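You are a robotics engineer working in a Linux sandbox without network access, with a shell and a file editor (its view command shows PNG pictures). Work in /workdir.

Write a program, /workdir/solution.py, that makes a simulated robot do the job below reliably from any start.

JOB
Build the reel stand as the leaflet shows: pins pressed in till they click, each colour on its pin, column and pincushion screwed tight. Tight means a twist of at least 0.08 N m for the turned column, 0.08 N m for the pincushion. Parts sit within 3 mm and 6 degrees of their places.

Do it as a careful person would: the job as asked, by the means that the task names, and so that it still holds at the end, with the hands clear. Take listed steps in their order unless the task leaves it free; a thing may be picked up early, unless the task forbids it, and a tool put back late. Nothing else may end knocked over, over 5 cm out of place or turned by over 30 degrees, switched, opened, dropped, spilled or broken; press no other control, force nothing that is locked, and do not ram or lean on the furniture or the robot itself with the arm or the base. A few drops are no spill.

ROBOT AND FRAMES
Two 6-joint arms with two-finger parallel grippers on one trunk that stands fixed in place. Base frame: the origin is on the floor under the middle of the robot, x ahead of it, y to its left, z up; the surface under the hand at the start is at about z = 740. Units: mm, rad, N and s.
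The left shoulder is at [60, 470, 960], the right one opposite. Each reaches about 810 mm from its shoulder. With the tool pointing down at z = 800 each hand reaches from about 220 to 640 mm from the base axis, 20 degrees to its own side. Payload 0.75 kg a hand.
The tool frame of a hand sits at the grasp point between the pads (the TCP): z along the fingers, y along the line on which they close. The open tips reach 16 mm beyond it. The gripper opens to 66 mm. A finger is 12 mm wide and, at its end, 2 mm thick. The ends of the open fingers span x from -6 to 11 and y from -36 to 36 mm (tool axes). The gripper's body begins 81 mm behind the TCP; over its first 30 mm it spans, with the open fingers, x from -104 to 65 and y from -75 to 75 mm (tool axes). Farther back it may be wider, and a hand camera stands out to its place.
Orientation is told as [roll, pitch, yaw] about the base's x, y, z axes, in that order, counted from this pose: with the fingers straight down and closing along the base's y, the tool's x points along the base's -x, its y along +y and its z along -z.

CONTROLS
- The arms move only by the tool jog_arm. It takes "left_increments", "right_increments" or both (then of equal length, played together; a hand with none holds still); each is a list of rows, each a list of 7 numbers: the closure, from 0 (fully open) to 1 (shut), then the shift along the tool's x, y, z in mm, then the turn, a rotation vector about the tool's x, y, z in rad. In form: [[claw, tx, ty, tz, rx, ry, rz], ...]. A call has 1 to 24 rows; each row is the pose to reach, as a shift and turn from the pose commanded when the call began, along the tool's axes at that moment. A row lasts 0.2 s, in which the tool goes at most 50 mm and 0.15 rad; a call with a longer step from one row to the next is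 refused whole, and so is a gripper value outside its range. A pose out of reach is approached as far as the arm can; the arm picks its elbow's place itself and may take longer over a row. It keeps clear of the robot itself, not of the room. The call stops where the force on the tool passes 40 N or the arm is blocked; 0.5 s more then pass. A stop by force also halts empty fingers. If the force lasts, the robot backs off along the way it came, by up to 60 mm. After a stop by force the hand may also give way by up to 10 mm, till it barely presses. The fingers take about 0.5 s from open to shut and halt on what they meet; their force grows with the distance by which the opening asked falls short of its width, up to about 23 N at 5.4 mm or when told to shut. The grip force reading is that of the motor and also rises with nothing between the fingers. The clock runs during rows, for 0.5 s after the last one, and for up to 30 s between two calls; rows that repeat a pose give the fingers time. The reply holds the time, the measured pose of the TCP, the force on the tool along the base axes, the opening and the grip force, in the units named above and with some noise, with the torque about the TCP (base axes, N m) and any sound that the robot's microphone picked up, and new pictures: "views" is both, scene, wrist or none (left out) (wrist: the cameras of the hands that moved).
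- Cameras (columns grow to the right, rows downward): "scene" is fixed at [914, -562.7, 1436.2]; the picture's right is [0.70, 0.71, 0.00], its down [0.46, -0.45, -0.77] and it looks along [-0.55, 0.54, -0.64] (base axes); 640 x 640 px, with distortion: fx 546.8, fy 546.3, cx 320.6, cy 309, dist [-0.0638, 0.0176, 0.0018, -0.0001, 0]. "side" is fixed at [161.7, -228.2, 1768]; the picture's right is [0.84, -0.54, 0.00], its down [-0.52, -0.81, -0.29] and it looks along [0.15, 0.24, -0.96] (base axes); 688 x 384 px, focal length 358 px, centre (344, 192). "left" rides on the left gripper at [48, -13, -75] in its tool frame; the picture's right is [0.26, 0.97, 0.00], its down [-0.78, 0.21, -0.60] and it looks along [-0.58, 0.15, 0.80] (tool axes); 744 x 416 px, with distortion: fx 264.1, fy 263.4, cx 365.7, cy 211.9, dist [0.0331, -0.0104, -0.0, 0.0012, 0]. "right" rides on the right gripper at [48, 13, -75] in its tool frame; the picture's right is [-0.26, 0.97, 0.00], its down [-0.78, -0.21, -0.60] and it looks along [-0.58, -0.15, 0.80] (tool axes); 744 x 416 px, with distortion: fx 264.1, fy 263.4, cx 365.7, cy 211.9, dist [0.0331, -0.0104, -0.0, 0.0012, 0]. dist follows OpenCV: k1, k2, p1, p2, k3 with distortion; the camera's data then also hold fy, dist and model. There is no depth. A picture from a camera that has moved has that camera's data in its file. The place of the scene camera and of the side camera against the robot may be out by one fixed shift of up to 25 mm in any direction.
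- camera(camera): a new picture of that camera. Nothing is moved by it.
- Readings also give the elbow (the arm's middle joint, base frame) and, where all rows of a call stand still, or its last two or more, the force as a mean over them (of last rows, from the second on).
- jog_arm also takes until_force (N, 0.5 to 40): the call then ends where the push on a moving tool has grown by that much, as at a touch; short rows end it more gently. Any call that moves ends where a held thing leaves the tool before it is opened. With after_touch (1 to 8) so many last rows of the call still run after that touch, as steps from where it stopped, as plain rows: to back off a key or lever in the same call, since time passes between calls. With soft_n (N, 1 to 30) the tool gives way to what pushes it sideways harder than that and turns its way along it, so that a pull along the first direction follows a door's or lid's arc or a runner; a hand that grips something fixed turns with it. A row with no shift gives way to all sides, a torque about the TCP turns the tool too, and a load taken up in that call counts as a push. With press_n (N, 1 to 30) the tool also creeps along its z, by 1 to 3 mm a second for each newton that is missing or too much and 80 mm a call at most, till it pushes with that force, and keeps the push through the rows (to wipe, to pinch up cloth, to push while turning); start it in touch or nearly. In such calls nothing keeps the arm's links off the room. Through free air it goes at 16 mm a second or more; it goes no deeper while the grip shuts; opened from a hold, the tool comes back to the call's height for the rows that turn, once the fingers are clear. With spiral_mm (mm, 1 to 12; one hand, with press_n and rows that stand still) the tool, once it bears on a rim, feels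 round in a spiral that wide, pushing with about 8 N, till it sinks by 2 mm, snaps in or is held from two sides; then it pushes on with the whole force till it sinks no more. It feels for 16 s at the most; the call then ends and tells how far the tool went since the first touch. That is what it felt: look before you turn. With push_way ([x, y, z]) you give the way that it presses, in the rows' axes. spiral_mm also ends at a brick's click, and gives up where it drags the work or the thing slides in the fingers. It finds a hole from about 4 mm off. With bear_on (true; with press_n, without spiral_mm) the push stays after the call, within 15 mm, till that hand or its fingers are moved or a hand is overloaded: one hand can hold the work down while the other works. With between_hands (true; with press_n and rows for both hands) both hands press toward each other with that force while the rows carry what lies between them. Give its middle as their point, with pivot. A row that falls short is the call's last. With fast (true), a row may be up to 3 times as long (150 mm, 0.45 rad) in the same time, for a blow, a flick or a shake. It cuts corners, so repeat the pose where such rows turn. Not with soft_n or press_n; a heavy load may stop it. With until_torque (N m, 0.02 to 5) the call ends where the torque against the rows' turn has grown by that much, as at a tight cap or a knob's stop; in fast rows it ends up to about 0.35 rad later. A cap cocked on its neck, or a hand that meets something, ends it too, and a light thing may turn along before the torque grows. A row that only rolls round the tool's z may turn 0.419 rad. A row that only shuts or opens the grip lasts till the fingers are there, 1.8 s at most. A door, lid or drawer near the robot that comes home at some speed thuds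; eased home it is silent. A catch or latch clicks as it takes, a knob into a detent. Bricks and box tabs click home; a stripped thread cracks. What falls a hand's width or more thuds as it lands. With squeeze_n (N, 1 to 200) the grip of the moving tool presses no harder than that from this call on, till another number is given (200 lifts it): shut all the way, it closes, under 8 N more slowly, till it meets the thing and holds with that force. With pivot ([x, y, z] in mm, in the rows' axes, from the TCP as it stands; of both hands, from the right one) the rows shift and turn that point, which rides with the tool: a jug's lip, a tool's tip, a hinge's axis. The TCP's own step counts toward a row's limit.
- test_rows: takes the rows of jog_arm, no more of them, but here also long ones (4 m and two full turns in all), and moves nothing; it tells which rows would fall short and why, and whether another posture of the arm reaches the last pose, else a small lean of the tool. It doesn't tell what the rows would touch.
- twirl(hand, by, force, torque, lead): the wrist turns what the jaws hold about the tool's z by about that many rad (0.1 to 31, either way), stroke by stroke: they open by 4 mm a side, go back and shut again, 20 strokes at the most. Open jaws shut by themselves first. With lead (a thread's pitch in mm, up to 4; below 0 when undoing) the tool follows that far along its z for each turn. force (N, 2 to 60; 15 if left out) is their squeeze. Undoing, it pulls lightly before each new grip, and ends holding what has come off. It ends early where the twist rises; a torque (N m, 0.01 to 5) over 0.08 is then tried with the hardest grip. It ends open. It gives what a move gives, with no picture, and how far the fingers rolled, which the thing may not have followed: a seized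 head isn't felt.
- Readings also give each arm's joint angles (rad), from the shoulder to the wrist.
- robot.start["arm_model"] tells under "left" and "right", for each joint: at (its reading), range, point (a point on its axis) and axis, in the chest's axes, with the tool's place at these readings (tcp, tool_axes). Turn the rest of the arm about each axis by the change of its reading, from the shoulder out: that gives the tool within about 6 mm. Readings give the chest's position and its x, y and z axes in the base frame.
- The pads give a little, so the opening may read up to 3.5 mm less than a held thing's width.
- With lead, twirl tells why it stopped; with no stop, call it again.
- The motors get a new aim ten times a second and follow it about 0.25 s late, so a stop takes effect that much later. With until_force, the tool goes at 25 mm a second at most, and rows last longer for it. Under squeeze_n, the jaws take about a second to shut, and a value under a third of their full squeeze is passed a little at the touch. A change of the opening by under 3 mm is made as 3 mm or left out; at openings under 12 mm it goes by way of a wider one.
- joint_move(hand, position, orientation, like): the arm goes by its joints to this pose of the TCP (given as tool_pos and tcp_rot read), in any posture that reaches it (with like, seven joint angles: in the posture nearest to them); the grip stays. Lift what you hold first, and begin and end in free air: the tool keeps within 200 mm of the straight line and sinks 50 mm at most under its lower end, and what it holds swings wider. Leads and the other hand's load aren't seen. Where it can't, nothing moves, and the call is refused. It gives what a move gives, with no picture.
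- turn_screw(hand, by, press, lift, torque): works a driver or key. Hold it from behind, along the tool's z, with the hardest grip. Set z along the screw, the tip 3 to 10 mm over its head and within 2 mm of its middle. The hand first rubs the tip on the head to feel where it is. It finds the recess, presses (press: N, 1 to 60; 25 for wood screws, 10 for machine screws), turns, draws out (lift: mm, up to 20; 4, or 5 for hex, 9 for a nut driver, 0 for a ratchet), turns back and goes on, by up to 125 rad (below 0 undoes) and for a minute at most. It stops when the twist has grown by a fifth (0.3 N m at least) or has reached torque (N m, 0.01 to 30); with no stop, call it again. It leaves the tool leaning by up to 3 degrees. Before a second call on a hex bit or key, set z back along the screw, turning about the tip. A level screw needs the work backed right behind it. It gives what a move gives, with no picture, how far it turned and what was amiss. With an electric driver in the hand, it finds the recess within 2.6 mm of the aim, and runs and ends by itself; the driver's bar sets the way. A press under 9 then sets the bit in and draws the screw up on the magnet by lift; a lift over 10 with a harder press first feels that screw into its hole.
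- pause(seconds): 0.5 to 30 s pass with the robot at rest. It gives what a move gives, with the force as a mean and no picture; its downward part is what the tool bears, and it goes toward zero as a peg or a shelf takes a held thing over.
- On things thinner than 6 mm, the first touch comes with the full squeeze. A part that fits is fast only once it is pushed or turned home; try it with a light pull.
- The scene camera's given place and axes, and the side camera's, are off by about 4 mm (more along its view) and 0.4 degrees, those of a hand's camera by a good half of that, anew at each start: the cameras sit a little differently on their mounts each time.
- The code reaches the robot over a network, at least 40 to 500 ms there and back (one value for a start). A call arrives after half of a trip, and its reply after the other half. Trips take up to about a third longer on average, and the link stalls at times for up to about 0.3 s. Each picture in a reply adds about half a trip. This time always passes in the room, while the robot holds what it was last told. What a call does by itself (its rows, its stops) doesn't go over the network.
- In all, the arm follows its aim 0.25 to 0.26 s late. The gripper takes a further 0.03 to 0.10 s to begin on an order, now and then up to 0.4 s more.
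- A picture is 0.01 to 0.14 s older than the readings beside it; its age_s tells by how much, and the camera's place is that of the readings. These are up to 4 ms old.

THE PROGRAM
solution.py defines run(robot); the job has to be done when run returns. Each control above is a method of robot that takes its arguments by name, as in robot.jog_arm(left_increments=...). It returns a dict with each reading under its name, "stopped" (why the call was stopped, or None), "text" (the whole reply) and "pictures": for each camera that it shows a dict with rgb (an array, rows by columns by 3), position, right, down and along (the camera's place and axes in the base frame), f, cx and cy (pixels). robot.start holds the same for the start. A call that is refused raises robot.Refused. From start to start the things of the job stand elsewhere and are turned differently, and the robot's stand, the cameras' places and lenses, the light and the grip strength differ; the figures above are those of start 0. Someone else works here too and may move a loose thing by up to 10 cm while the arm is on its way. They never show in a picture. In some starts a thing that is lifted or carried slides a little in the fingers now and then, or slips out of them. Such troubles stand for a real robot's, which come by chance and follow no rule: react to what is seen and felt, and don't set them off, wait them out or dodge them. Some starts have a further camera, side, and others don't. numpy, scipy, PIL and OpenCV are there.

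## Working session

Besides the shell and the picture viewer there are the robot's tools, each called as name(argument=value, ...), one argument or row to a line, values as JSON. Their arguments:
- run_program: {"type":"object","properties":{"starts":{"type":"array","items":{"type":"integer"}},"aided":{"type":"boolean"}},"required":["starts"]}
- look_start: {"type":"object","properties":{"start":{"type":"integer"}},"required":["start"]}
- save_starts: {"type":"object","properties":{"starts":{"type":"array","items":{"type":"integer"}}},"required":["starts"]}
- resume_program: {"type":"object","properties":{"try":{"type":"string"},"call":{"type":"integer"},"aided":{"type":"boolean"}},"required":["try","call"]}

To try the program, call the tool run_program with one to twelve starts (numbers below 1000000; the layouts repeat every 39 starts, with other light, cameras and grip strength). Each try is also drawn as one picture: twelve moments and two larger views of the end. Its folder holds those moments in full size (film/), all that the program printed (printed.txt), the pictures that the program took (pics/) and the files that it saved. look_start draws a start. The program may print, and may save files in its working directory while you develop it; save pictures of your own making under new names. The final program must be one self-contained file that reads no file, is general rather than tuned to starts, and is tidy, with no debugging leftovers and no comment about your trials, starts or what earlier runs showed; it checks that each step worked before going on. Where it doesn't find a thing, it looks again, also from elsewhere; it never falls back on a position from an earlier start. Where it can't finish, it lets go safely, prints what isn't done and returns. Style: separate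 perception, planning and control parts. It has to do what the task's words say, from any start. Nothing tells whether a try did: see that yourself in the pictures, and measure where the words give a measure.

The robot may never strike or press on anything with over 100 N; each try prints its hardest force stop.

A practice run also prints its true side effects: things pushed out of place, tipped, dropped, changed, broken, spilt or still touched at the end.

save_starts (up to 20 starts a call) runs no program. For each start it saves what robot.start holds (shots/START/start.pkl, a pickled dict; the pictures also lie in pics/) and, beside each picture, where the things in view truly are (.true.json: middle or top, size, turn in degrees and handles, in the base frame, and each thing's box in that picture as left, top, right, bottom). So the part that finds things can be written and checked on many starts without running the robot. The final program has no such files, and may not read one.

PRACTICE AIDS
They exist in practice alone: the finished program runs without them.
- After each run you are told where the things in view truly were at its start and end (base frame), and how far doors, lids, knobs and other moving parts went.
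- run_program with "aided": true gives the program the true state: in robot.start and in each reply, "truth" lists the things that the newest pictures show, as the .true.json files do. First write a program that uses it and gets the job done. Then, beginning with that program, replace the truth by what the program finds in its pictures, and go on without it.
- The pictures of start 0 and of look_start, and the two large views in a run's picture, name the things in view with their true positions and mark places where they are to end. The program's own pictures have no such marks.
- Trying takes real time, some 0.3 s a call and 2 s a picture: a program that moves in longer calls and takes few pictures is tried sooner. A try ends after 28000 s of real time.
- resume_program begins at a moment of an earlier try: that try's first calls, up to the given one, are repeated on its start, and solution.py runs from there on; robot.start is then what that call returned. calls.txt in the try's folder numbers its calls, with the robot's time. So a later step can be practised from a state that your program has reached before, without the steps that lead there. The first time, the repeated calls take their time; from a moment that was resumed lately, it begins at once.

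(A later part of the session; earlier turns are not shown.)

```bash
cd /workdir && cat src/f_job.py
```

```text
# ====================================================================================== THE JOB

THREAD_PITCH, THREAD_LENGTH = 1., 4.
TRIES_AT_A_HOLE, TRIES_AT_A_STEP = 8, 8
TIGHT = .17                     # N m: the twist that is asked for, on top of the joints' own friction
SCREW_GRIP = 700.               # N mm: squeeze times width, so that the pads slip before a thread strips
ANY_SQUEEZE = 200.


class Handler:
    """Finds, picks up and puts down the parts.

    places tells where those sit that are not simply loose, and done holds the names of the finished steps.
    """

    def __init__(self, robot):
        self.robot, self.scene = robot, Scene()
        self.places, self.brought, self.done = {}, set(), set()
        self.arms, self.busy, self.fixed_camera, self.pictures, self.eyes = [], None, None, [], []
        self.lay_out()

    def lay_out(self):
        """The pins' holders, and the places that the leaflet gives the pins and the other parts."""
        scene, base, tier = self.scene, self.scene.base, self.scene.tier
        self.holders = [Place(scene.board, shift(*at), HOLDER_TOP, 1.1) for at in HOLDERS]
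        self.sockets = {colour: Place(base, shift(*socket_at(corner), PIN_SEAT), BOSS_TOP - PIN_SEAT, 1.,
                                      name=f'pin for the {colour} reel') for colour, corner in LARGE_REELS.items()}
        rod, pin_top = scene.column.height - SHOULDER_OF_COLUMN, PIN_SEAT + scene.pins[0].height
        self.goals = {
            scene.column: Place(base, shift(z=COLUMN_SEAT), STUD_TOP - COLUMN_SEAT, 1.2, screwed=True),
            tier: Place(base, shift(z=TIER_SEAT), rod, 1.5),
            scene.thimble: Place(tier, shift(*peg_at(THIMBLE_CORNER), TIER_TOP + 1), WOODEN_PEG_TOP - TIER_TOP, 2.),
            scene.cushion: Place(base, shift(z=TIER_SEAT + HUB_TOP), rod - HUB_TOP, 1.5, screwed=True)}
        for colour, corner in LARGE_REELS.items():
            seat = shift(*socket_at(corner), BOSS_TOP)
            self.goals[scene.reels[colour]] = Place(base, seat, pin_top - BOSS_TOP, 2., slides=True)
        for colour, corner in SMALL_REELS.items():
            seat = shift(*peg_at(corner), TIER_TOP)
            self.goals[scene.reels[colour]] = Place(tier, seat, BRASS_PEG_TOP - TIER_TOP, 2., slides=True)

    # ----- keeping track

    def empty_holes(self):
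        return [place for place in [*self.holders, *self.sockets.values()] if place not in self.places.values()]

    def note_in(self, part, place):
        self.places[part] = place
        if place.holder is not self.scene.board:
            self.scene.holders[part] = place.holder

    def note_out(self, part):
        self.scene.holders.pop(part, None)
        self.done.discard(part.name)
        if part in self.places:
            self.done.discard(self.places.pop(part).name)

    def lose(self, part):
        part.hint, part.T = part.T, None
        self.note_out(part)

    def hear(self, sound, where):
        """A socket takes its pin with a snap and lets go of it with a pop."""
        socket = min(self.sockets.values(), key=lambda socket: norm(socket.T[:3, 3] - where))
        if sound == 'pop':
            self.done.discard(socket.name)
        else:
            self.done.add(socket.name)

    # ----- moving about

    def obstacles(self, *but):
        missing = [part for part in self.scene.parts if part.T is None and part.hint is not None]
        return np.vstack([surface(self.scene.known(*but))] + [carry(part.hint, part.skin) for part in missing])

    def travel(self, arm, q, opening=None, look=True):
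        """Takes the arm to a posture, once the other one is out of the way."""
        if self.busy is not arm:
            self.park()
        self.busy = arm
        if not np.isfinite(q).all():
            raise Trouble(f'the {arm.name} arm cannot reach there')
        load = arm.load and envelope(arm.load, arm.in_hand)
        corners = plan_path(arm, q, max(arm.opening, opening or 0), self.obstacles(arm.load), load)
        if opening is not None:
            arm.claw = 1 - opening / FULL_OPENING
        arm.travel(corners, look)

    def travel_to(self, arm, tool, opening=None):
        self.travel(arm, arm.calibration.joints(tool), opening)

    def park(self):
        if self.busy:
            self.travel(self.busy, self.busy.parked, look=False)
        self.busy = None

    # ----- finding the parts

    def overview(self):
        return Picture(self.robot.camera(camera='scene')['pictures']['scene'])

    def find_stand(self):
        """Finds the mat with the stand's base, measures the hand cameras' mounts and parks the arms."""
        picture = self.overview()
        board, quality = find_board(picture, self.scene.known())
        if quality < .25:
            raise Trouble('the mat is not to be made out')
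        self.fixed_camera = picture.T
        self.arms = self.arms or [Arm(self.robot, name, board, self.hear) for name in ('left', 'right')]
        for arm in self.arms:
            picture = Picture(self.robot.start['pictures'][arm.name])
            arm.calibration.mount, _ = measure_mount(picture, arm.calibration.mount, arm.opening)
            arm.set_posture(arm.parked)

    def view(self, target, distance, arms=None, avoid=()):
        """Takes a picture of the target with the hand that does it most easily."""
        plans = [(*plan_view(arm, np.array(target, float), distance, self.obstacles(), avoid), arm)
                 for arm in arms or self.arms]
        cost, q, arm = min(plans, key=lambda plan: plan[0] + .7 * (plan[2] is not self.busy))
        if np.isfinite(cost):
            self.travel(arm, q, FULL_OPENING)
            self.pictures.append(self.scene.see(arm)[0])

    def survey(self):
        """Looks all over the mat with the fixed camera and with both hands, from new places each time."""
        self.park()
        self.pictures = [self.overview()]
        self.pictures[0].T = self.fixed_camera
        self.pictures[0].balance(self.scene.known())
        for arm in self.arms:
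            for x, y, distance in ((-40, 60, 290), (-130, 130, 250), (-130, 310, 250), (20, 260, 270)):
                self.view((x, -arm.side * y, 0), distance, [arm], self.eyes)
        self.eyes = [picture.eye for picture in self.pictures]

    def find(self, part):
        """Searches the pictures at hand for a missing part: in the places made for it, then all over."""
        others, options = self.scene.known(part), []
        seats = self.empty_holes() if part.slim else [self.goals[part]] if part in self.brought else []
        for seat in seats:
            part.T = seat.T
            options.append((agreement(part, self.pictures, others), seat))
        share, seat = max(options, key=lambda option: option[0], default=(0, None))
        if share > .3:
            part.T = seat.T
            self.note_in(part, seat)
        else:
            share, T = search(part, self.pictures, others)
            part.T, part.hint = T if share > .29 else None, T if share > .12 else part.hint

    def look_round(self, part):
        """Looks for a missing part from several sides of where it is suspected."""
        spot, self.pictures = carry(part.hint, UP * part.height / 2) * (1, 1, .5), []
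        for distance in (270, 220, 300):
            if part.T is None:
                self.view(spot, distance, avoid=[picture.eye for picture in self.pictures])
                if len(self.pictures) > 1:
                    self.find(part)

    def locate(self, part):
        """Makes sure that it is known where the part is."""
        if part.T is None and part.hint is not None:
            self.look_round(part)
        if part.T is None:
            self.survey()
            self.find(part)
        if part.T is None:
            raise Trouble(f'the {part.name} is nowhere to be seen')

    def find_parts(self):
        """Finds the leaflet's easel and as many parts as can be seen; the others are looked for in their turn."""
        self.survey()
        self.scene.easel.T = find_easel(self.pictures)
        for part in self.scene.parts:
            if part.T is None:
                self.find(part)
        for part in self.scene.parts:
            if part.T is None and part.hint is not None:
                self.look_round(part)

    def sight(self, arm, part, cov=None):
        """Measures a part in the hand's newest picture, which it gives. The part is lost if it is not
        where it should be. A pin in a hole can only stand upright there."""
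        if part.slim and part in self.places:
            picture, edges_agree = self.scene.see(arm)[0], False
            part.T = self.places[part].T
        else:
            picture, result = self.scene.see(arm, {part: part.cov + spread(.3, .005) if cov is None else cov})
            edges_agree = result.counts[part] < 8 or result.qualities[part] > .25
        share = None if edges_agree else support(picture, part, self.scene.known(part))
        if share is not None and share < .2:
            self.lose(part)
            raise Trouble(f'the {part.name} is not where it was')
        return picture

    # ----- picking up

    def reach_for(self, part, hop):
        """Brings the hand up to the part and measures it; tells whether it lies as was planned for."""
        self.travel_to(hop.arm, hop.pick @ shift(z=-BACK_OFF), opening_for(part))
        if part in self.places:
            self.sight(hop.arm, part, spread(.3, (.02, .02, .01)))
            return True
        picture, others, expected = self.scene.see(hop.arm)[0], self.scene.known(part), part.T
        spot = part.middle * (1, 1, 0)
        witnesses = clearest(self.pictures, part, spot, others) if part.shiny else []
        share, part.T, cov = settle(part, picture, others, spot, witnesses)
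        if share < .27:
            part.T = expected
            self.lose(part)
            raise Trouble(f'the {part.name} is not where it was')
        self.sight(hop.arm, part, cov)
        change = twist_between(hop.seen_at, nearest_equal(part, part.T, hop.seen_at))
        return norm(change[:3]) < 12 and norm(change[3:]) < .25

    @staticmethod
    def close_in(arm, tool_for, measure, tolerance=(1.5, 1., 1.5)):
        """Brings the open fingers round a part. tool_for() gives the pose for that as now believed, and
        measure() takes in a new picture."""
        for _ in range(4):
            tool = tool_for()
            if (np.abs(carry(inv(arm.tool) @ tool, PAD) - PAD) < tolerance).all():
                break
            arm.approach(tool, -14 * tool[:3, 2], look=True)
            measure()

    @staticmethod
    def grips(arm, part):
        return max(part.grip_width - 7, 2.5) < arm.opening < part.grip_width + 3

    def measure_grip(self, arm, part, reference):
        """The pose in the hand of a part that the fingers have just centred between them."""
        if part.slim:
            self.scene.see(arm)
        held = inv(arm.tool) @ nearest_equal(part, part.T, reference)
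        middle = carry(held, UP * part.grip_height) * (1, 0, 1)
        held = pose(aligned(held, unit(held[:3, 2] * (1, 0, 1)))[:3, :3], middle) @ shift(z=-part.grip_height)
        if part.slim:
            return held
        part.T, across = arm.tool @ held, unit(arm.tool[:3, 1] * (1, 1, 0))
        play = spread((.6, .4, .15), (.01, .008, .01), np.c_[np.cross(across, UP), across, UP])
        return inv(self.scene.see(arm, {part: play})[0].fingers.T) @ part.T

    def pick(self, part, hop):
        arm, grip, place = hop.arm, inv(hop.seen_at) @ hop.pick, self.places.get(part)
        self.close_in(arm, lambda: off_the_floor(nearest_equal(part, part.T, hop.seen_at) @ grip, opening_for(part)),
                      partial(self.sight, arm, part))
        arm.hold(0., look=True, squeeze_n=ANY_SQUEEZE)
        if not self.grips(arm, part):
            self.lose(part)
            raise Trouble(f'the fingers missed the {part.name}')
        self.note_out(part)
        arm.in_hand = self.measure_grip(arm, part, hop.seen_at)
        arm.load, arm.wanted = part, arm.q
        arm.glide(shift(z=place.entry + 3 if place else 6) @ arm.tool, pace=4)
        arm.glide(shift(z=36) @ arm.wanted_tool, look=True)
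        self.see_load(arm)

    # ----- putting down

    def see_load(self, arm, swayed=False):
        """Takes in the hand's newest picture, and how the load now sits in the fingers."""
        if not self.grips(arm, arm.load):
            raise Trouble(f'the {arm.load.name} slipped out')
        picture, _ = self.scene.see(arm)
        track_load(picture, self.scene.known(), arm.load, swayed)
        arm.in_hand = inv(picture.fingers.T) @ arm.load.T

    @staticmethod
    def miss(arm, place):
        """How far the load's underside is from its seat."""
        return (arm.tool @ arm.in_hand)[:3, 3] - place.T[:3, 3]

    @staticmethod
    def tool_over(arm, place, offset):
        """The tool pose, nearest to the present one, that has the load at this offset from its entry."""
        T = shift(*offset + UP * place.entry) @ place.T
        return nearest_equal(arm.load, T, arm.tool @ arm.in_hand) @ inv(arm.in_hand)

    def plan_put(self, arm, place):
        return Station(arm.load, place, [arm], self.obstacles(arm.load), arm.in_hand).check().best()

    def line_up(self, arm, place, offset):
        """Brings the load to just over its place, aside by the offset."""
        for k in range(5):
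            arm.approach(self.tool_over(arm, place, offset + 3 * UP), 13 * UP, look=k == 0)
            if k == 0:
                self.see_load(arm)
            if norm((self.miss(arm, place) - offset)[:2]) < .55 * place.capture ** .7 * max(1, k - 1):
                break

    def sink(self, arm, place):
        """Lowers the load till something bears it, or till it can slide down the rest of the way; gives
        how far from its seat it then is."""
        while True:
            before = self.miss(arm, place)
            free_run = 4 < before[2] < place.entry - 4.5 and not place.screwed and arm.lag < 2
            borne = arm.lower(np.clip(before[2] - 2.5, 3, 9) if free_run else 3, expected=before[2] < 1.5)
            height = self.miss(arm, place)[2]
            if borne or height < (place.entry - 4 if place.slides else -8):
                return np.r_[before[:2], height]

    def put(self, arm, place):
        """Brings the load to its place and feels it into it; gives how it is then held."""
        hold, groping, drift = self.plan_put(arm, place), Groping(place.capture), np.zeros(3)
        if not np.isfinite(hold.cost):
            raise Trouble(f'the {arm.load.name} cannot be put there as it is held')
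        self.travel_to(arm, shift(z=place.entry + HEADROOM) @ hold.tool)
        self.see_load(arm)
        if place is self.goals.get(arm.load):
            self.brought.add(arm.load)
        inside = place.entry - 2.5 if place.slides else THREAD_LENGTH + 3 if place.screwed else 4.5
        for _ in range(TRIES_AT_A_HOLE):
            offset = groping.next
            self.line_up(arm, place, offset - drift)
            miss = self.sink(arm, place)
            if miss[2] < inside:
                return hold
            groping.failed_at(miss)
            drift = drift + .5 * np.clip(miss - offset, -2, 2) * (1, 1, 0)
            arm.glide(self.tool_over(arm, place, HEADROOM * UP), look=True, pace=6)
            self.see_load(arm, swayed=True)
        raise Trouble(f'the {arm.load.name} does not go in')

    def hand_over(self, arm, place):
        """Notes that the load now belongs to its place, whatever the fingers do."""
        part, arm.load = arm.load, None
        part.T = arm.tool @ arm.in_hand
        if place.entry:
            part.T = nearest_equal(part, place.T, part.T)
            self.note_in(part, place)

    @staticmethod
    def withdraw(arm, part):
        """Lets go of the part and backs away from it."""
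        arm.relax(opening_for(part))
        arm.glide(arm.wanted_tool @ shift(z=-BACK_OFF), look=True)

    def relays(self, part):
        """The places where a part can wait for another grip."""
        return free_spots(part, self.scene.board, self.obstacles(part)) + (self.empty_holes() if part.slim else [])

    def plan(self, part, goal):
        start = self.places.get(part, Place(self.scene.board, part.T))
        relays = [place for place in self.relays(part) if place is not goal]
        return plan_hop(part, start, goal, relays, self.arms, self.obstacles(part))

    def bring(self, part, goal):
        """Takes the part to the goal, by as many hops as it needs, and leaves the fingers shut on it."""
        for _ in range(7):
            hop = self.plan(part, goal)
            if not np.isfinite(hop.cost):
                self.lose(part)
                raise Trouble(f'no grip brings the {part.name} to its place')
            if self.reach_for(part, hop):
                self.pick(part, hop)
                hold = self.put(hop.arm, hop.place)
                self.hand_over(hop.arm, hop.place)
                if hop.place is goal:
                    return hold
                self.withdraw(hop.arm, part)
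        raise Trouble(f'the {part.name} does not get to its place')

    def recover(self):
        """After trouble: gets the hand free and empty."""
        arm = self.busy
        part = arm.load
        if part and not self.grips(arm, part):
            part.T, arm.load = arm.tool @ arm.in_hand, None
            self.lose(part)
        if not arm.load:
            arm.relax(min(arm.opening + 2 * FINGER_GAP, FULL_OPENING) if arm.claw == 1 else None)
            arm.retreat(-BACK_OFF * arm.tool[:3, 2])
            return
        arm.retreat(50 * UP)
        for place in sorted(self.relays(part), key=lambda place: norm(place.T[:3, 3] - arm.tool[:3, 3])):
            if np.isfinite(self.plan_put(arm, place).cost):
                self.put(arm, place)
                self.hand_over(arm, place)
                self.withdraw(arm, part)
                return
        self.set_down()

    def set_down(self):
        """The last resort: lowers the load where it is till something bears it, and lets go."""
        arm = self.busy
        while not arm.lower(6):
            pass
        part, arm.load = arm.load, None
        part.T = arm.tool @ arm.in_hand
        self.lose(part)
        self.withdraw(arm, part)


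class Builder(Handler):
    """Does the leaflet's steps and checks each of them."""
    tier_tolerance = .03

    def set_in(self, part, goal):
        """Puts a part in its place, lets go and looks whether it sits there."""
        self.locate(part)
        if self.places.get(part) is goal:
            return
        arm = self.bring(part, goal).arm
        self.withdraw(arm, part)
        picture, _ = self.scene.see(arm)
        if part.keyed:
            part.T = best_turn(picture, part, self.scene.known(part))
        if not part.slim and is_perched(picture, self.scene.known(), part, goal.entry):
            self.note_out(part)
            self.places[part] = Place(goal.holder, inv(goal.holder.T) @ part.T, goal.entry)
            raise Trouble(f'the {part.name} has not gone down')
        self.sight(arm, part, spread((.2, .2, .5), (.005, .005, .02)))

    def press_home(self, pin, socket, *under):
        """Presses the pin down with the shut fingertips till it clicks, past what is under its top."""
        hold = plan_press(carry(pin.T, UP * pin.height), self.arms, self.obstacles(pin, *under))
        arm = hold.arm

        def over(height):
            return pose(hold.tool[:3, :3], carry(pin.T, UP * pin.height) + UP * height) @ shift(*-FINGERTIPS)

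        def gap():
            return (arm.tool - over(0))[:3, 3]

        measure = partial(self.scene.see, arm) if under else partial(self.sight, arm, pin)
        self.travel_to(arm, over(18), 0.)
        measure()
        for _ in range(4):
            arm.approach(over(3), 13 * UP)
            if norm(gap()[:2]) < 1:
                break
        while not arm.lower(3, expected=gap()[2] < 1.5) and gap()[2] > -5:
            pass
        arm.wanted = arm.q
        for force in range(10, 39, 4):
            if socket.name in self.done or gap()[2] < -5:
                break
            arm.push(-UP * force)
        bore_it = gap()[2] > -5
        arm.push(np.zeros(3))
        arm.glide(over(25), look=True)
        measure()
        if socket.name not in self.done and not (under and bore_it):
            raise Trouble('the pin did not click')

    def fit_pin(self, colour):
        """Sets a pin in the socket for this colour and presses it home, also anew under its reel."""
        socket, reel = self.sockets[colour], self.scene.reels[colour]
        for pin in self.scene.pins:
            self.locate(pin)
        if socket in self.empty_holes():
            spare = [pin for pin in self.scene.pins if self.places.get(pin) not in self.sockets.values()]
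            self.set_in(min(spare, key=lambda pin: self.plan(pin, socket).cost), socket)
        if socket.name not in self.done:
            pin = next(pin for pin, place in self.places.items() if place is socket)
            self.press_home(pin, socket, *[reel] * (reel in self.places))

    @staticmethod
    def stroke(arm, axis, arc):
        """Turns what the fingers hold clockwise, by arc or till it resists; gives how far that was."""
        start, arm.wanted, pieces = arm.tool, arm.q, int(arc / .8) + 1
        for piece in range(pieces):
            angles = (piece + eased(9)) * arc / pieces
            arm.follow(arm.around(axis, start, -angles, -1 - THREAD_PITCH * angles / (2 * np.pi)))
            if arm.twist > TIGHT:
                break
        return angles[-1]

    def take_hold(self, part, screwed=False):
        """Brings a hand up to a part on the stand's axis, to turn it there; gives the hold and the grip."""
        now = Place(self.scene.base, inv(self.scene.base.T) @ part.T, screwed=screwed)
        hold = Station(part, now, self.arms, self.obstacles(part)).check().best()
        if not np.isfinite(hold.cost):
            raise Trouble(f'no hand can turn the {part.name}')
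        self.travel_to(hold.arm, hold.tool @ shift(z=-BACK_OFF), opening_for(part))
        return hold, inv(now.T) @ hold.tool

    def grip_to_turn(self, arm, part, tool_for, measure):
        self.close_in(arm, tool_for, measure, (2.5, 2, 3))
        arm.hold(0., squeeze_n=SCREW_GRIP / part.grip_width)
        if not self.grips(arm, part):
            raise Trouble(f'the fingers missed the {part.name}')

    def screw_on(self, part, goal):
        """Sets a part on its thread and turns it, stroke by stroke, till it is down and tight."""
        self.locate(part)
        if self.places.get(part) is not goal:
            hold = self.bring(part, goal)
            self.stroke(hold.arm, goal.T[:3, 3], hold.arc)
            part.T = shift(z=THREAD_LENGTH) @ goal.T
            self.withdraw(hold.arm, part)

        def note_height(change=0.):
            part.T = shift(z=np.clip((part.T - goal.T)[2, 3] + change, 0, THREAD_LENGTH + 1)) @ goal.T

        def measure(play=.4):
            self.sight(arm, part, spread((.1, .1, play), .002))
            note_height()

        note_height()
        (_, arm, _, arc), grip = self.take_hold(part, screwed=True)
        measure(1.)
        turned = tight = 0
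        while tight < 2 and turned < 2 * np.pi * (THREAD_LENGTH + 1.5) / THREAD_PITCH:
            self.grip_to_turn(arm, part, lambda: part.T @ grip, measure)
            angle = self.stroke(arm, goal.T[:3, 3], arc)
            turned, resists = turned + angle, arm.twist > TIGHT
            note_height(0 if resists else -THREAD_PITCH * angle / (2 * np.pi))
            arm.relax(opening_for(part))
            angles = angle * (eased(int(angle / .11) + 4) - 1)
            arm.follow(arm.around(goal.T[:3, 3], part.T @ grip, angles, 0 * angles), look=True)
            measure()
            tight = tight + 1 if resists and (part.T - goal.T)[2, 3] < 2 else 0
        self.withdraw(arm, part)
        if tight < 2:
            raise Trouble(f'the {part.name} does not get tight')

    def square_tier(self):
        """Turns the tier on the column till its pegs stand as the leaflet shows; the more tries that
        takes, the more of the allowed error is put up with."""
        scene, tier = self.scene, self.scene.tier
        for _ in range(4):
            if abs(scene.tier_turn) < self.tier_tolerance:
                return
            self.tier_tolerance = min(self.tier_tolerance + .006, .08)
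            (_, arm, _, _), grip = self.take_hold(tier)
            scene.see(arm)
            self.grip_to_turn(arm, tier, lambda: tier.T @ grip, partial(scene.see, arm))
            start, arm.wanted, angles = arm.tool, arm.q, eased(7) * np.clip(-scene.tier_turn, -.5, .5)
            arm.follow(arm.around(tier.T[:3, 3], start, angles, 0 * angles))
            scene.turn_tier(scene.tier_turn + twist_between(start, arm.tool)[5])
            self.withdraw(arm, tier)
            scene.see(arm)
        raise Trouble('the upper tier does not stay at its turn')

    def inspect(self, parts):
        """Looks at the stand from several sides, to see that these parts still sit in their places."""
        self.pictures = []
        for _ in range(3):
            self.view(np.mean([part.middle for part in parts], axis=0), 240,
                      avoid=[picture.eye for picture in self.pictures])
        for part in parts:
            shares = [support(picture, part, self.scene.known(part)) for picture in self.pictures]
            if max((share for share in shares if share is not None), default=1) < .15:
                self.lose(part)
                raise Trouble(f'the {part.name} has left its place')

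    def steps(self):
        """What there is to do, by name and in the leaflet's order; of like steps, the farthest come first."""
        scene = self.scene
        large, small = (sorted(plan, key=lambda colour: (-plan[colour][0], plan[colour][1]))
                        for plan in (LARGE_REELS, SMALL_REELS))
        lower, upper = [scene.reels[colour] for colour in large], [scene.reels[c] for c in small] + [scene.thimble]

        def fitting(*parts):
            return {part.name: partial(self.screw_on if self.goals[part].screwed else self.set_in, part, self.goals[part])
                    for part in parts}

        return {'finding the stand': self.find_stand, 'finding the parts': self.find_parts,
                **{self.sockets[colour].name: partial(self.fit_pin, colour) for colour in large},
                **fitting(scene.column, *lower), 'check of the large reels': partial(self.inspect, lower),
                **fitting(scene.tier), 'turn of the bare tier': self.square_tier,
                **fitting(*upper), 'turn of the loaded tier': self.square_tier,
                **fitting(scene.cushion), 'check of the whole': partial(self.inspect, lower + upper)}

    def undone(self):
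        return [name for name in self.steps() if name not in self.done]

    def attempt(self, name, step, troubled):
        """Does a step, after trouble with the hand freed first; tells whether it worked."""
        try:
            if troubled and self.busy:
                self.recover()
            step()
        except (Trouble, ValueError) as trouble:
            print(f'{name}: {trouble}')
            return False
        self.done.add(name)
        return True

    def build(self):
        """Always takes the first step that is not done, till none is left or one keeps failing. Then
        takes the hands away."""
        tries, worked = Counter(), True
        while self.undone() and tries[self.undone()[0]] < TRIES_AT_A_STEP:
            name = self.undone()[0]
            tries[name] += 1
            worked = self.attempt(name, self.steps()[name], not worked)
        for _ in range(3):
            worked = self.attempt('taking the hands away', self.park, not worked)
            if worked:
                return
        if self.busy.load:
            self.attempt('letting go', self.set_down, False)


def run(robot):
    builder = Builder(robot)
    builder.build()
    print('Not done: ' + ', '.join(builder.undone()) if builder.undone() else 'The reel stand is built.')
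```

```bash
cd /workdir && cat src/a_basics.py src/d_planning.py src/e_control.py
```

```text
"""Builds the reel stand with two arms.

The parts of the program: models (shapes of the parts, the hand and the arm), perception (fits the
models to pictures), planning (grips, routes and paths), control (moves the arms) and the job.

Lengths are in mm. Poses are 4x4 matrices in the board frame: its origin lies on the mat under the
middle of the stand's base, x points away from the robot, y to the robot's left and z up.
"""
import itertools
import re
from collections import Counter, namedtuple
from functools import partial

import cv2
import numpy as np
from numpy.linalg import inv
from scipy.sparse.csgraph import shortest_path
from scipy.spatial import ConvexHull
from scipy.spatial.transform import Rotation

cv2.setNumThreads(1)
UP = np.array([0., 0., 1.])
EYE = np.eye(3)


class Trouble(Exception):
    """A step did not work out."""


def rot(vector):
    return cv2.Rodrigues(np.asarray(vector, float))[0]


def rotvec(R):
    return Rotation.from_matrix(R).as_rotvec()


def norm(v):
    return np.linalg.norm(v, axis=-1)


def unit(v):
    return v / np.maximum(norm(v), 1e-12)[..., None]


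def skew(v):
    return np.cross(EYE, v)


def pose(R=EYE, p=(0, 0, 0)):
    T = np.eye(4)
    T[:3, :3], T[:3, 3] = R, p
    return T


def shift(x=0., y=0., z=0.):
    return pose(p=(x, y, z))


def spin(angle):
    return pose(rot(UP * angle))


def carry(T, points):
    return np.asarray(points, float) @ T[:3, :3].T + T[:3, 3]


def nudge(T, twist):
    """T shifted by twist[:3] and turned about its own origin by twist[3:]."""
    return pose(rot(twist[3:]) @ T[:3, :3], T[:3, 3] + twist[:3])


def twist_between(start, end):
    return np.r_[end[:3, 3] - start[:3, 3], rotvec(end[:3, :3] @ start[:3, :3].T)]


def swing(a, b):
    """The least rotation that takes the unit vector a to b."""
    axis = np.cross(a, b)
    return rot(unit(axis) * np.arctan2(norm(axis), a @ b))


def spread(shifts, turns, axes=EYE, pivot=(0, 0, 0)):
    """Covariance of a twist, from its deviations along and about the axes through a pivot."""
    A = np.block([[axes, skew(np.asarray(pivot, float)) @ axes], [np.zeros((3, 3)), axes]])
    A = A * np.r_[np.broadcast_to(shifts, 3), np.broadcast_to(turns, 3)]
    return A @ A.T


# ===================================================================================== PLANNING

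PITCHES, AZIMUTHS = np.radians(np.arange(-90, 91, 5)), np.arange(24) * np.pi / 12
FINGER_GAP = 7.         # between each open finger and the part
BACK_OFF = 45.          # the hand comes in along its fingers from this far
HEADROOM = 16.          # a carried part stops this far over what it goes on or in
CRUISE = 44.            # paths keep above this height, in case a loose part has been moved
HOP_COST = 2.           # against the cost of awkward postures and tight places
FINGERTIPS = np.array([4.8, 0., 16.])

# One arm takes a part that it sees at seen_at with its tool at pick, and brings it to the place.
Hop = namedtuple('Hop', 'cost arm seen_at pick place')
# An arm holds a part with its tool at this pose; if it is screwed, it can turn it clockwise by arc.
Hold = namedtuple('Hold', 'cost arm tool arc')


class Place:
    """Where a part can go: at the pose local on the body holder. It enters by entry mm, and finds its
    way in from capture mm aside. There it may be screwed, or slide down to its seat by itself."""

    def __init__(self, holder, local, entry=0., capture=3., screwed=False, slides=False, name=None):
        self.holder, self.local, self.entry, self.capture = holder, local, entry, capture
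        self.screwed, self.slides, self.name = screwed, slides, name

    @property
    def T(self):
        return self.holder.T @ self.local


def strain(q, leeway=0.):
    """How awkward the postures are; infinite for those that the arm cannot or should not take."""
    waist, shoulder, elbow, forearm, pitch, roll = np.moveaxis(q, -1, 0)
    outward = norm(UPPER_ARM) * np.sin(shoulder + ELBOW_STRAIGHT) + FOREARM * np.sin(shoulder + elbow)
    slack = np.stack([(elbow - .5) / .45, (2.45 - elbow) / .3, (1.18 - shoulder) / .1, (pitch - .4) / .3,
                      (2.1 - pitch) / .2, (1.7 - abs(forearm)) / .6, (2.85 - abs(roll)) / .5,
                      (outward * np.cos(waist) - 70) / 40], -1)
    cost = (np.maximum(1 - slack, 0) ** 2).sum(-1) + .03 * roll ** 2 + .15 * forearm ** 2
    return np.where((slack > -leeway).all(-1), cost, np.inf)


def tool_poses(point):
    """Tool poses, by pitch and azimuth, that have this point of the tool at the origin. A pitch above
    zero leans the fingers along the azimuth and takes the camera down."""
    return np.array([[spin(azimuth) @ pose(rot((0, -pitch, 0)) @ DOWN) @ shift(*-point) for azimuth in AZIMUTHS]
                     for pitch in PITCHES])


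PINCHES = tool_poses(PAD)


def opening_for(part):
    return min(part.grip_width + 2 * FINGER_GAP, FULL_OPENING)


def aligned(T, axis):
    """T swung about its origin till its z lies along the axis."""
    return pose(swing(T[:3, 2], axis) @ T[:3, :3], T[:3, 3])


def nearest_equal(part, T, reference):
    """Of the poses that look the same as T for this part, the one nearest to the reference."""
    if part.two_way and T[:3, 2] @ reference[:3, 2] < 0:
        T = part.flipped(T)
    return T if part.keyed else pose(aligned(reference, T[:3, 2])[:3, :3], T[:3, 3])


def levelled(part, T):
    """T turned about the part's axis so that its y is level, if that makes no difference to the part."""
    across = np.cross(UP, T[:3, 2])
    if part.keyed or norm(across) < .05:
        return T
    return pose(np.c_[np.cross(unit(across), T[:3, 2]), unit(across), T[:3, 2]], T[:3, 3])


def off_the_floor(tools, opening):
    """The tool poses, raised where the fingertips would touch the mat or the table."""
    tips = np.vstack([np.add(FINGER_TIP[:4], (0, opening / 2, 0)) * (1, side, 1) for side in (1, -1)])
    tips = tips @ np.swapaxes(tools[..., :3, :3], -1, -2) + tools[..., None, :3, 3]
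    tools = tools.copy()
    tools[..., 2, 3] += np.maximum((floor_at(tips) + 1.5 - tips[..., 2]).max(-1), 0)
    return tools


def envelope(part, T):
    """A prism round the part at the pose T."""
    a = np.arange(8) * np.pi / 4
    return Hull(carry(T, [(1.06 * part.radius * np.cos(b), 1.06 * part.radius * np.sin(b), z)
                          for b in a for z in (0, part.height)]))


def clearance(tools, opening, points, load=None):
    """For each tool pose, how far the hand and its load stay from the points and the floor."""
    room = np.empty(len(tools))
    outline = [np.add(hull.corners, (0, opening / 2, 0)) * (1, side, 1) for hull in FINGER for side in (1, -1)]
    outline = np.vstack(outline + ([load.corners] if load else []))
    for i, T in enumerate(tools):
        local = carry(inv(T), points)
        near = local[norm(local) < 190]
        folded = np.c_[near[:, 0], np.abs(near[:, 1]) - opening / 2, near[:, 2]]
        slim, bulky = carry(T, outline), carry(T, PALM_OUTLINE)
        room[i] = np.concatenate(
            [hull.distance(folded) for hull in FINGER] + [hull.distance(local[local[:, 2] < -30]) - 4 for hull in PALM] +
            [slim[:, 2] - floor_at(slim) + 4, bulky[:, 2] - floor_at(bulky, 20) - 4] +
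            ([load.distance(near)] if load else [])).min()
    return room


def surface(bodies):
    """Points on all of the bodies that stand out above the mat."""
    return np.vstack([carry(body.T, body.skin) for body in bodies])


class Station:
    """What it costs each arm to hold a part at a place, by pitch and azimuth of the grip; or, for a part
    that is in the hand already, by azimuth alone and with some leeway."""

    def __init__(self, part, place, arms, points, in_hand=None):
        self.part, self.place, self.arms, self.points, self.checked = part, place, arms, points, False
        self.leeway = 0. if in_hand is None else .3
        if in_hand is None:
            self.tools = off_the_floor(place.T @ shift(z=part.grip_height) @ PINCHES, opening_for(part))
        else:
            self.tools = place.T @ np.array([[spin(a) for a in ([0] if part.keyed else AZIMUTHS)]]) @ inv(in_hand)
        stages = (self.tools, self.tools @ shift(z=-BACK_OFF), shift(z=place.entry + HEADROOM) @ self.tools)
        camera_side, across, along = np.moveaxis(self.tools[..., 2, :3], -1, 0)
        self.joints = np.array([[arm.calibration.joints(T) for T in stages] for arm in arms])
        self.cost = (strain(self.joints, self.leeway).max(1) + 1.2 * np.arccos(np.clip(-along, -1, 1)) ** 2 +
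                     20 * across ** 2 + 3 * np.maximum(camera_side + .1, 0) ** 2)
        self.cost[:, np.maximum(np.abs(across) - .4, along + .35) > self.leeway / 2] = np.inf
        self.arcs = np.zeros(self.cost.shape)

    def check(self):
        """Adds the cost of coming close to things, which takes longer to find."""
        opening, usable, self.checked = opening_for(self.part), np.isfinite(self.cost).any(0), True
        points = np.vstack([self.points[norm(self.points - self.place.T[:3, 3]) < 270],
                            carry(self.place.T, self.part.skin)])
        room, least = np.where(usable, np.inf, -1.), 2 - 5 * self.leeway
        for back in (0, 30):
            usable = room > least
            room[usable] = np.minimum(room[usable], clearance(self.tools[usable] @ shift(z=-back), opening, points))
        self.cost = self.cost + np.where(room > least, np.maximum(1 - (room - 2) / 4.5, 0) ** 2, np.inf)
        if self.place.screwed:
            self.weigh_strokes()
        return self

    def weigh_strokes(self):
        """Lets each grip cost what the best clockwise stroke from it does."""
        q, worst, options = self.joints[:, 0], self.cost, []
        smooth = np.abs(q - np.roll(q, 1, 2)).max(-1) < .7
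        for steps in range(1, 17):
            onward = np.where(np.roll(smooth, steps - 1, 2), np.roll(self.cost, steps, 2), np.inf)
            worst = np.maximum(worst, onward)
            options.append(worst + 10 / steps)
        self.cost, self.arcs = np.min(options, axis=0), (np.argmin(options, axis=0) + 1) * AZIMUTHS[1]

    @property
    def holds(self):
        """The least cost for each way of holding the part that makes a difference to it."""
        return self.cost if self.part.keyed else self.cost.min(2, keepdims=True)

    def best(self):
        index = np.unravel_index(self.cost.argmin(), self.cost.shape)
        return Hold(self.cost[index], self.arms[index[0]], self.tools[index[1:]], self.arcs[index])


def plan_hop(part, start, goal, relays, arms, points):
    """The first hop of the cheapest route for the part to its goal: directly or by way of relays."""
    ends_up = [part.T, part.flipped(part.T)] if part.two_way else [part.T]
    starts = [Place(start.holder, inv(start.holder.T) @ levelled(part, T), start.entry) for T in ends_up]
    stations = [Station(part, place, arms, points) for place in [goal] + starts + relays]
    while True:
        holds = np.array([station.holds.ravel() for station in stations])
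        hops = np.array([(holds + row).min(1) for row in holds]) + HOP_COST
        to_goal, onward = shortest_path(hops, indices=0, return_predecessors=True)
        route = [1 + to_goal[1:1 + len(starts)].argmin()]
        if not np.isfinite(to_goal[route[0]]):
            return Hop(np.inf, None, None, None, None)
        while route[-1]:
            route.append(onward[route[-1]])
        unchecked = [stations[i] for i in route if not stations[i].checked]
        if not unchecked:
            break
        unchecked[0].check()
    first, second = stations[route[0]], stations[route[1]]
    a, p, z = np.unravel_index((first.holds + second.holds).argmin(), first.holds.shape)
    pick = first.tools[p, z if part.keyed else first.cost[a, p].argmin()]
    return Hop(to_goal[route[0]], arms[a], first.place.T, pick, second.place)


def free_spots(part, board, points):
    """Places on the mat where the part can be set down with room round it."""
    spots = [np.array([x, y, 0.]) for x in (-175, -140, -100, -20) for y in range(-300, 301, 50)]
    spots = [spot for spot in spots if norm((points - spot)[:, :2]).min() > part.radius + 28
             and spot[0] - part.radius > MAT_X[0] + 5]
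    poses = [shift(*spot) @ spin(k * np.pi / 2) for spot in spots for k in range(4 if part.keyed else 1)]
    poses = [] if part.slim else poses
    if abs(part.T[2, 2]) < .5:
        lying = pose(rot((0, np.pi / 2, 0)), (-part.height / 2, 0, part.radius))
        poses += [shift(*spot) @ spin(k * np.pi / 4) @ lying for spot in spots[::3] for k in range(8)]
    return [Place(board, T) for T in poses]


def plan_press(top, arms, points):
    """The best way to set the shut fingertips on the point top from above."""
    tools = (shift(*top) @ tool_poses(FINGERTIPS)).reshape(-1, 4, 4)
    lean, options = np.arccos(np.clip(-tools[:, 2, 2], -1, 1)), []
    for arm in arms:
        cost = strain(np.array([arm.calibration.joints(shift(z=z) @ tools) for z in (0, 20)])).max(0)
        cost = cost + 10 * lean ** 2 + 3 * np.maximum(tools[:, 2, 0], 0) + np.where(lean < .62, 0, np.inf)
        options += [Hold(cost[i], arm, tools[i], 0.) for i in np.flatnonzero(np.isfinite(cost))]
    for hold in sorted(options, key=lambda hold: hold.cost):
        if clearance([shift(z=-3) @ hold.tool], 0., points)[0] > 6:
            return hold
    raise Trouble('no hand can press there')


def plan_view(arm, target, distance, points, avoid=()):
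    """The cheapest posture in which the hand's camera sees the target from that far, away from the
    camera places to avoid; as (cost, joints)."""
    mount = arm.calibration.mount
    tools = (shift(*target) @ tool_poses(carry(mount, unit(np.array([0, .12, 1.])) * distance))).reshape(-1, 4, 4)
    cameras, q = tools @ mount, arm.calibration.joints(tools)
    cost = strain(q) + 3 * (np.arccos(-cameras[:, 2, 2]) - .55) ** 2 + np.where(cameras[:, 2, 2] > -.35, np.inf, 0)
    for eye in avoid:
        cost = cost + 2 * np.exp(-(norm(cameras[:, :3, 3] - eye) / (.5 * distance)) ** 2)
    for i in np.argsort(cost)[:60]:
        if np.isfinite(cost[i]) and clearance(tools[i:i + 1], FULL_OPENING, points)[0] > 25:
            return cost[i], q[i]
    return np.inf, None


def plan_path(arm, end, opening, points, load=None):
    """Postures from the arm's own to end that keep clear of things, with the shoulder raised on the
    way no more than it takes."""
    start, raised, best = arm.q, np.array([0, -1., 0, 0, 0, 0]), (-np.inf, None)
    for a, b in sorted(itertools.product((0, .05, .12, .22, .36, .55), repeat=2), key=lambda ab: sum(ab) + max(ab)):
        corners = [start, start + a * raised, end + b * raised, end]
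        path = np.vstack([np.linspace(p, q, int(norm((q - p) * (1, 1, .7, .4, .4, .2)) / .035) + 2)
                          for p, q in zip(corners, corners[1:])])
        tools = np.array([arm.calibration.tool(q) for q in path])
        room, at = clearance(tools, opening, points, load), tools[:, :3, 3]
        needed = np.minimum(room[0] - 2 + .2 * norm(at - at[0]), room[-1] - 2 + .2 * norm(at - at[-1]))
        lowest = (tools[:, 2, :3] @ np.vstack([FINGERTIPS, *([load.corners] if load else [])]).T).min(1) + at[:, 2]
        away = np.minimum(norm((at - at[0])[:, :2]), norm((at - at[-1])[:, :2]))
        spare = min((room - np.minimum(needed, 16)).min(), np.where(away > 45, lowest - CRUISE - 10, 1).min())
        if spare > best[0]:
            best = spare, corners[1:]
        if spare > 0:
            break
    if best[0] < -8:
        raise Trouble('no free path')
    return best[1]


class Groping:
    """Where to try next for a hole, as an offset from where it is seen, given the tries that failed."""
    CELL = .2

    def __init__(self, capture):
        self.capture, self.offsets = capture, plane(*[np.arange(-30, 31) * self.CELL] * 2, 0)
        self.chance = (1 + (norm(self.offsets) / 1.6) ** 2) ** -2.5

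    def failed_at(self, offset):
        self.chance *= 1 - .75 * np.exp(-(norm((self.offsets - offset)[..., :2]) / self.capture) ** 4)

    @property
    def next(self):
        worth = cv2.GaussianBlur(self.chance, (0, 0), .6 * self.capture / self.CELL)
        return self.offsets.reshape(-1, 3)[worth.argmax()]
# ====================================================================================== CONTROL

STIFFNESS = 1000 * np.array([60, 250, 200, 45, 75, 7])      # of the joints, N mm to the radian
ROWS_A_CALL, SHIFT_A_ROW, TURN_A_ROW = 24, 28., .11
STILL = np.zeros(6)


def eased(count):
    """Shares of a way, row by row, that begin and end gently."""
    steps = np.minimum(np.minimum(np.arange(count) / 2 + .4, (np.arange(count)[::-1] + .6) ** 1.5 / 5), 1)
    return np.cumsum(steps) / steps.sum()


def rows_between(a, b):
    """How many rows it takes from one pose to the other at full pace."""
    twist = twist_between(a, b)
    return max(norm(twist[:3]) / SHIFT_A_ROW, norm(twist[3:]) / TURN_A_ROW)


class Arm:
    """Moves one arm so that its soft joints come to rest where they are wanted.

    q is the posture as read, wanted the one last asked for, and aim what the motors are told for it.
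    The listener is told of each catch that is heard, and where the pads then are.
    """

    def __init__(self, robot, name, board, listener):
        self.robot, self.name, self.side, start = robot, name, 1 if name == 'right' else -1, robot.start
        chest = pose(np.transpose(start['chest axes']), start['chest position'])
        self.shoulder = chest @ shift(*start['arm_model'][name]['point'][1])
        self.calibration = Calibration(inv(board) @ self.shoulder, self.side)
        self.parked = inverse(pose(DOWN, (260, 40 * self.side, 40)))
        self.claw, self.load, self.in_hand = 0., None, None
        self.trim, self.arrivals, self.listener = np.zeros(6), 0, listener
        self._read(start)
        self.aim = self.wanted = self.q

    def _read(self, reply):
        R = Rotation.from_euler('xyz', reply[self.name + '_tcp_rot']).as_matrix() @ DOWN
        self.reply, self.opening = reply, reply[self.name + '_opening']
        rough = np.delete(reply[self.name + '_joint angles'], 2) * (self.side, 1, 1, self.side, 1, self.side)
        fine = inverse(inv(self.shoulder) @ pose(R, reply[self.name + '_tool_pos']))
        self.q = fine if np.abs(fine - rough).max() < .02 else rough
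        for sound in re.findall('snap|click|pop', str(reply.get('heard'))):
            self.listener(sound, carry(self.tool, PAD))

    @property
    def tool(self):
        return self.calibration.tool(self.q)

    @property
    def wanted_tool(self):
        return self.calibration.tool(self.wanted)

    @property
    def lag(self):
        """How far the pads are above where they are wanted."""
        return (self.tool - self.wanted_tool)[2] @ np.r_[PAD, 1]

    @property
    def twist(self):
        """The torque, in N m, that resists a clockwise turn about the vertical."""
        return self.reply[self.name + '_ft_torque'][2]

    def call(self, control, **arguments):
        try:
            self._read(getattr(self.robot, control)(**arguments))
        except self.robot.Refused as refusal:
            raise Trouble(f'the {self.name} arm refused: {refusal}')

    def aim_for(self, q, way=STILL):
        """The aim that brings each joint to rest at q after moving up (1), down (-1) or not at all (0)."""
        reach = norm(forward(q)[0][:2, 3]) / 1000
        sag, friction = [0, .042 * reach, .006, 0, .002, 0], [.004, .024 * reach, .004, .001, .002, .003]
        return q - sag + way * friction + self.trim

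    def set_posture(self, q):
        """Goes to q by the robot's own planning, which also tells what pose is commanded."""
        T = self.shoulder @ forward(self.aim_for(q))[0]
        self.call('joint_move', hand=self.name, position=T[:3, 3].tolist(),
                  orientation=Rotation.from_matrix(T[:3, :3] @ DOWN).as_euler('xyz').tolist())
        self.wanted, self.aim = q, self.aim_for(q)

    def send(self, aims, claws=None, look=False, **options):
        """Plays the joint aims, a row each, or more where one is too far from the last."""
        rows, before = [], self.aim
        for aim, claw in zip(aims, [self.claw] * len(aims) if claws is None else claws):
            count = int(rows_between(forward(before)[0], forward(aim)[0]) / 1.3) + 1
            rows += [(claw, between) for between in np.linspace(before, aim, count + 1)[1:]]
            before = aim
        while rows:
            now, rows = rows[:ROWS_A_CALL], rows[ROWS_A_CALL:]
            steps = [(claw, inv(forward(self.aim)[0]) @ forward(aim)[0]) for claw, aim in now]
            steps = [np.r_[claw, T[:3, 3], rotvec(T[:3, :3])].tolist() for claw, T in steps]
            self.call('jog_arm', **{self.name + '_increments': steps}, views='wrist' if look and not rows else 'none',
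                      **options)
            self.claw, self.aim = now[-1]
            if self.reply['stopped']:
                self.aim = self.wanted = self.q
                raise Trouble(f'the {self.name} arm was stopped: {self.reply["stopped"]}')

    def follow(self, path, look=False):
        """Moves through the postures of path, taking up each joint's play before it turns back."""
        path = np.vstack([self.wanted, path])
        ways = np.sign(np.diff(path, axis=0)) * (np.abs(np.diff(path, axis=0)) > 1e-5)
        ways[:, np.ptp(path, axis=0) < 1e-3] = 0
        self.wanted = path[-1]
        self.send([self.aim_for(q, way) for q, way in zip(path, [ways[0], *ways])], look=look)

    def travel(self, corners, look=False):
        """Moves briskly through the given postures."""
        self.trim, self.arrivals, self.wanted = np.zeros(6), 0, self.q
        corners = [self.q, *corners]
        dense = np.vstack([np.linspace(p, q, 12) for p, q in zip(corners, corners[1:])])
        poses = [forward(q)[0] for q in dense]
        rows = np.r_[0, np.cumsum([rows_between(a, b) + 1e-9 for a, b in zip(poses, poses[1:])])]
        at = eased(int(rows[-1]) + 4) * rows[-1]
        self.follow(np.transpose([np.interp(at, rows, joint) for joint in dense.T]), look)

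    def line(self, tool, pace):
        """Postures on the straight line to this tool pose, about pace mm apart."""
        start = self.wanted_tool
        twist = twist_between(start, tool)
        count = int(max(norm(twist[:3]) / pace, norm(twist[3:]) / .06)) + 3
        return self.checked(self.calibration.joints(np.array([nudge(start, share * twist) for share in eased(count)])))

    def around(self, axis, tool, angles, heights):
        """Postures that carry this tool pose round the vertical through the point axis."""
        path = self.calibration.joints(np.array([shift(*axis + UP * z) @ spin(angle) @ shift(*-axis) @ tool
                                                 for angle, z in zip(angles, heights)]))
        return self.checked(path)

    def checked(self, path):
        if not np.isfinite(path).all() or np.abs(np.diff(np.vstack([self.wanted, path]), axis=0)).max() > .6:
            raise Trouble(f'the {self.name} arm cannot reach there')
        return path

    def glide(self, tool, look=False, pace=10.):
        self.follow(self.line(tool, pace), look)

    def lower(self, step, expected=False):
        """Goes down by step; tells whether the hand then bears on something, which takes less to tell
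        where a touch is expected."""
        lag = self.lag
        self.glide(shift(z=-step) @ self.wanted_tool, pace=2.5)
        return self.lag > 5.5 or self.lag - lag > 2 and (expected or self.lag > 2.6)

    def approach(self, tool, back, look=False):
        """Comes slowly to a tool pose in free air, from that pose shifted by back. Every joint arrives
        from the same side each time, so what it misses by is made up for from then on."""
        end, lead_in = self.calibration.joints(tool), self.line(shift(*back) @ tool, 14)
        way = lead_in[-1] - end
        way = np.where(np.abs(way) < .006, .006, way)
        self.follow(np.vstack([lead_in[:-2], end + np.outer((1, .6, .3, .12, 0), way)]), look)
        self.arrivals += 1
        self.trim = self.trim - np.clip(self.q - end, -.015, .015) * max(1 / (self.arrivals + .3), .3)

    def hold(self, opening=None, look=False, **options):
        """Stays where it is while the fingers go to this opening."""
        claw = self.claw if opening is None else 1 - opening / FULL_OPENING
        self.send([self.aim] * 2, [claw, claw], look, **options)

    def push(self, force, look=False):
        """Stays in the wanted posture while the pads push with this force."""
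        torques = self.calibration.jacobian(self.wanted, carry(self.wanted_tool, PAD))[:3].T @ force
        aim = self.aim_for(self.wanted) + torques / STIFFNESS
        self.send([(self.aim + aim) / 2, aim, aim, aim], look=look)

    def relax(self, opening=None):
        """Stops pushing on what the hand touches, then takes the fingers to this opening."""
        self.wanted = self.q
        aim, claw = self.aim_for(self.q), self.claw if opening is None else 1 - opening / FULL_OPENING
        self.send([aim] * 4, [self.claw] * 2 + [claw] * 2)

    def retreat(self, way):
        """Backs out along the way, as far as the arm reaches, and makes sure of what is commanded."""
        self.wanted = self.q
        for share in (1, .6, .3):
            if np.isfinite(self.calibration.joints(shift(*share * way) @ self.tool)).all():
                self.glide(shift(*share * way) @ self.tool, pace=8)
                break
        self.set_posture(self.wanted)
```

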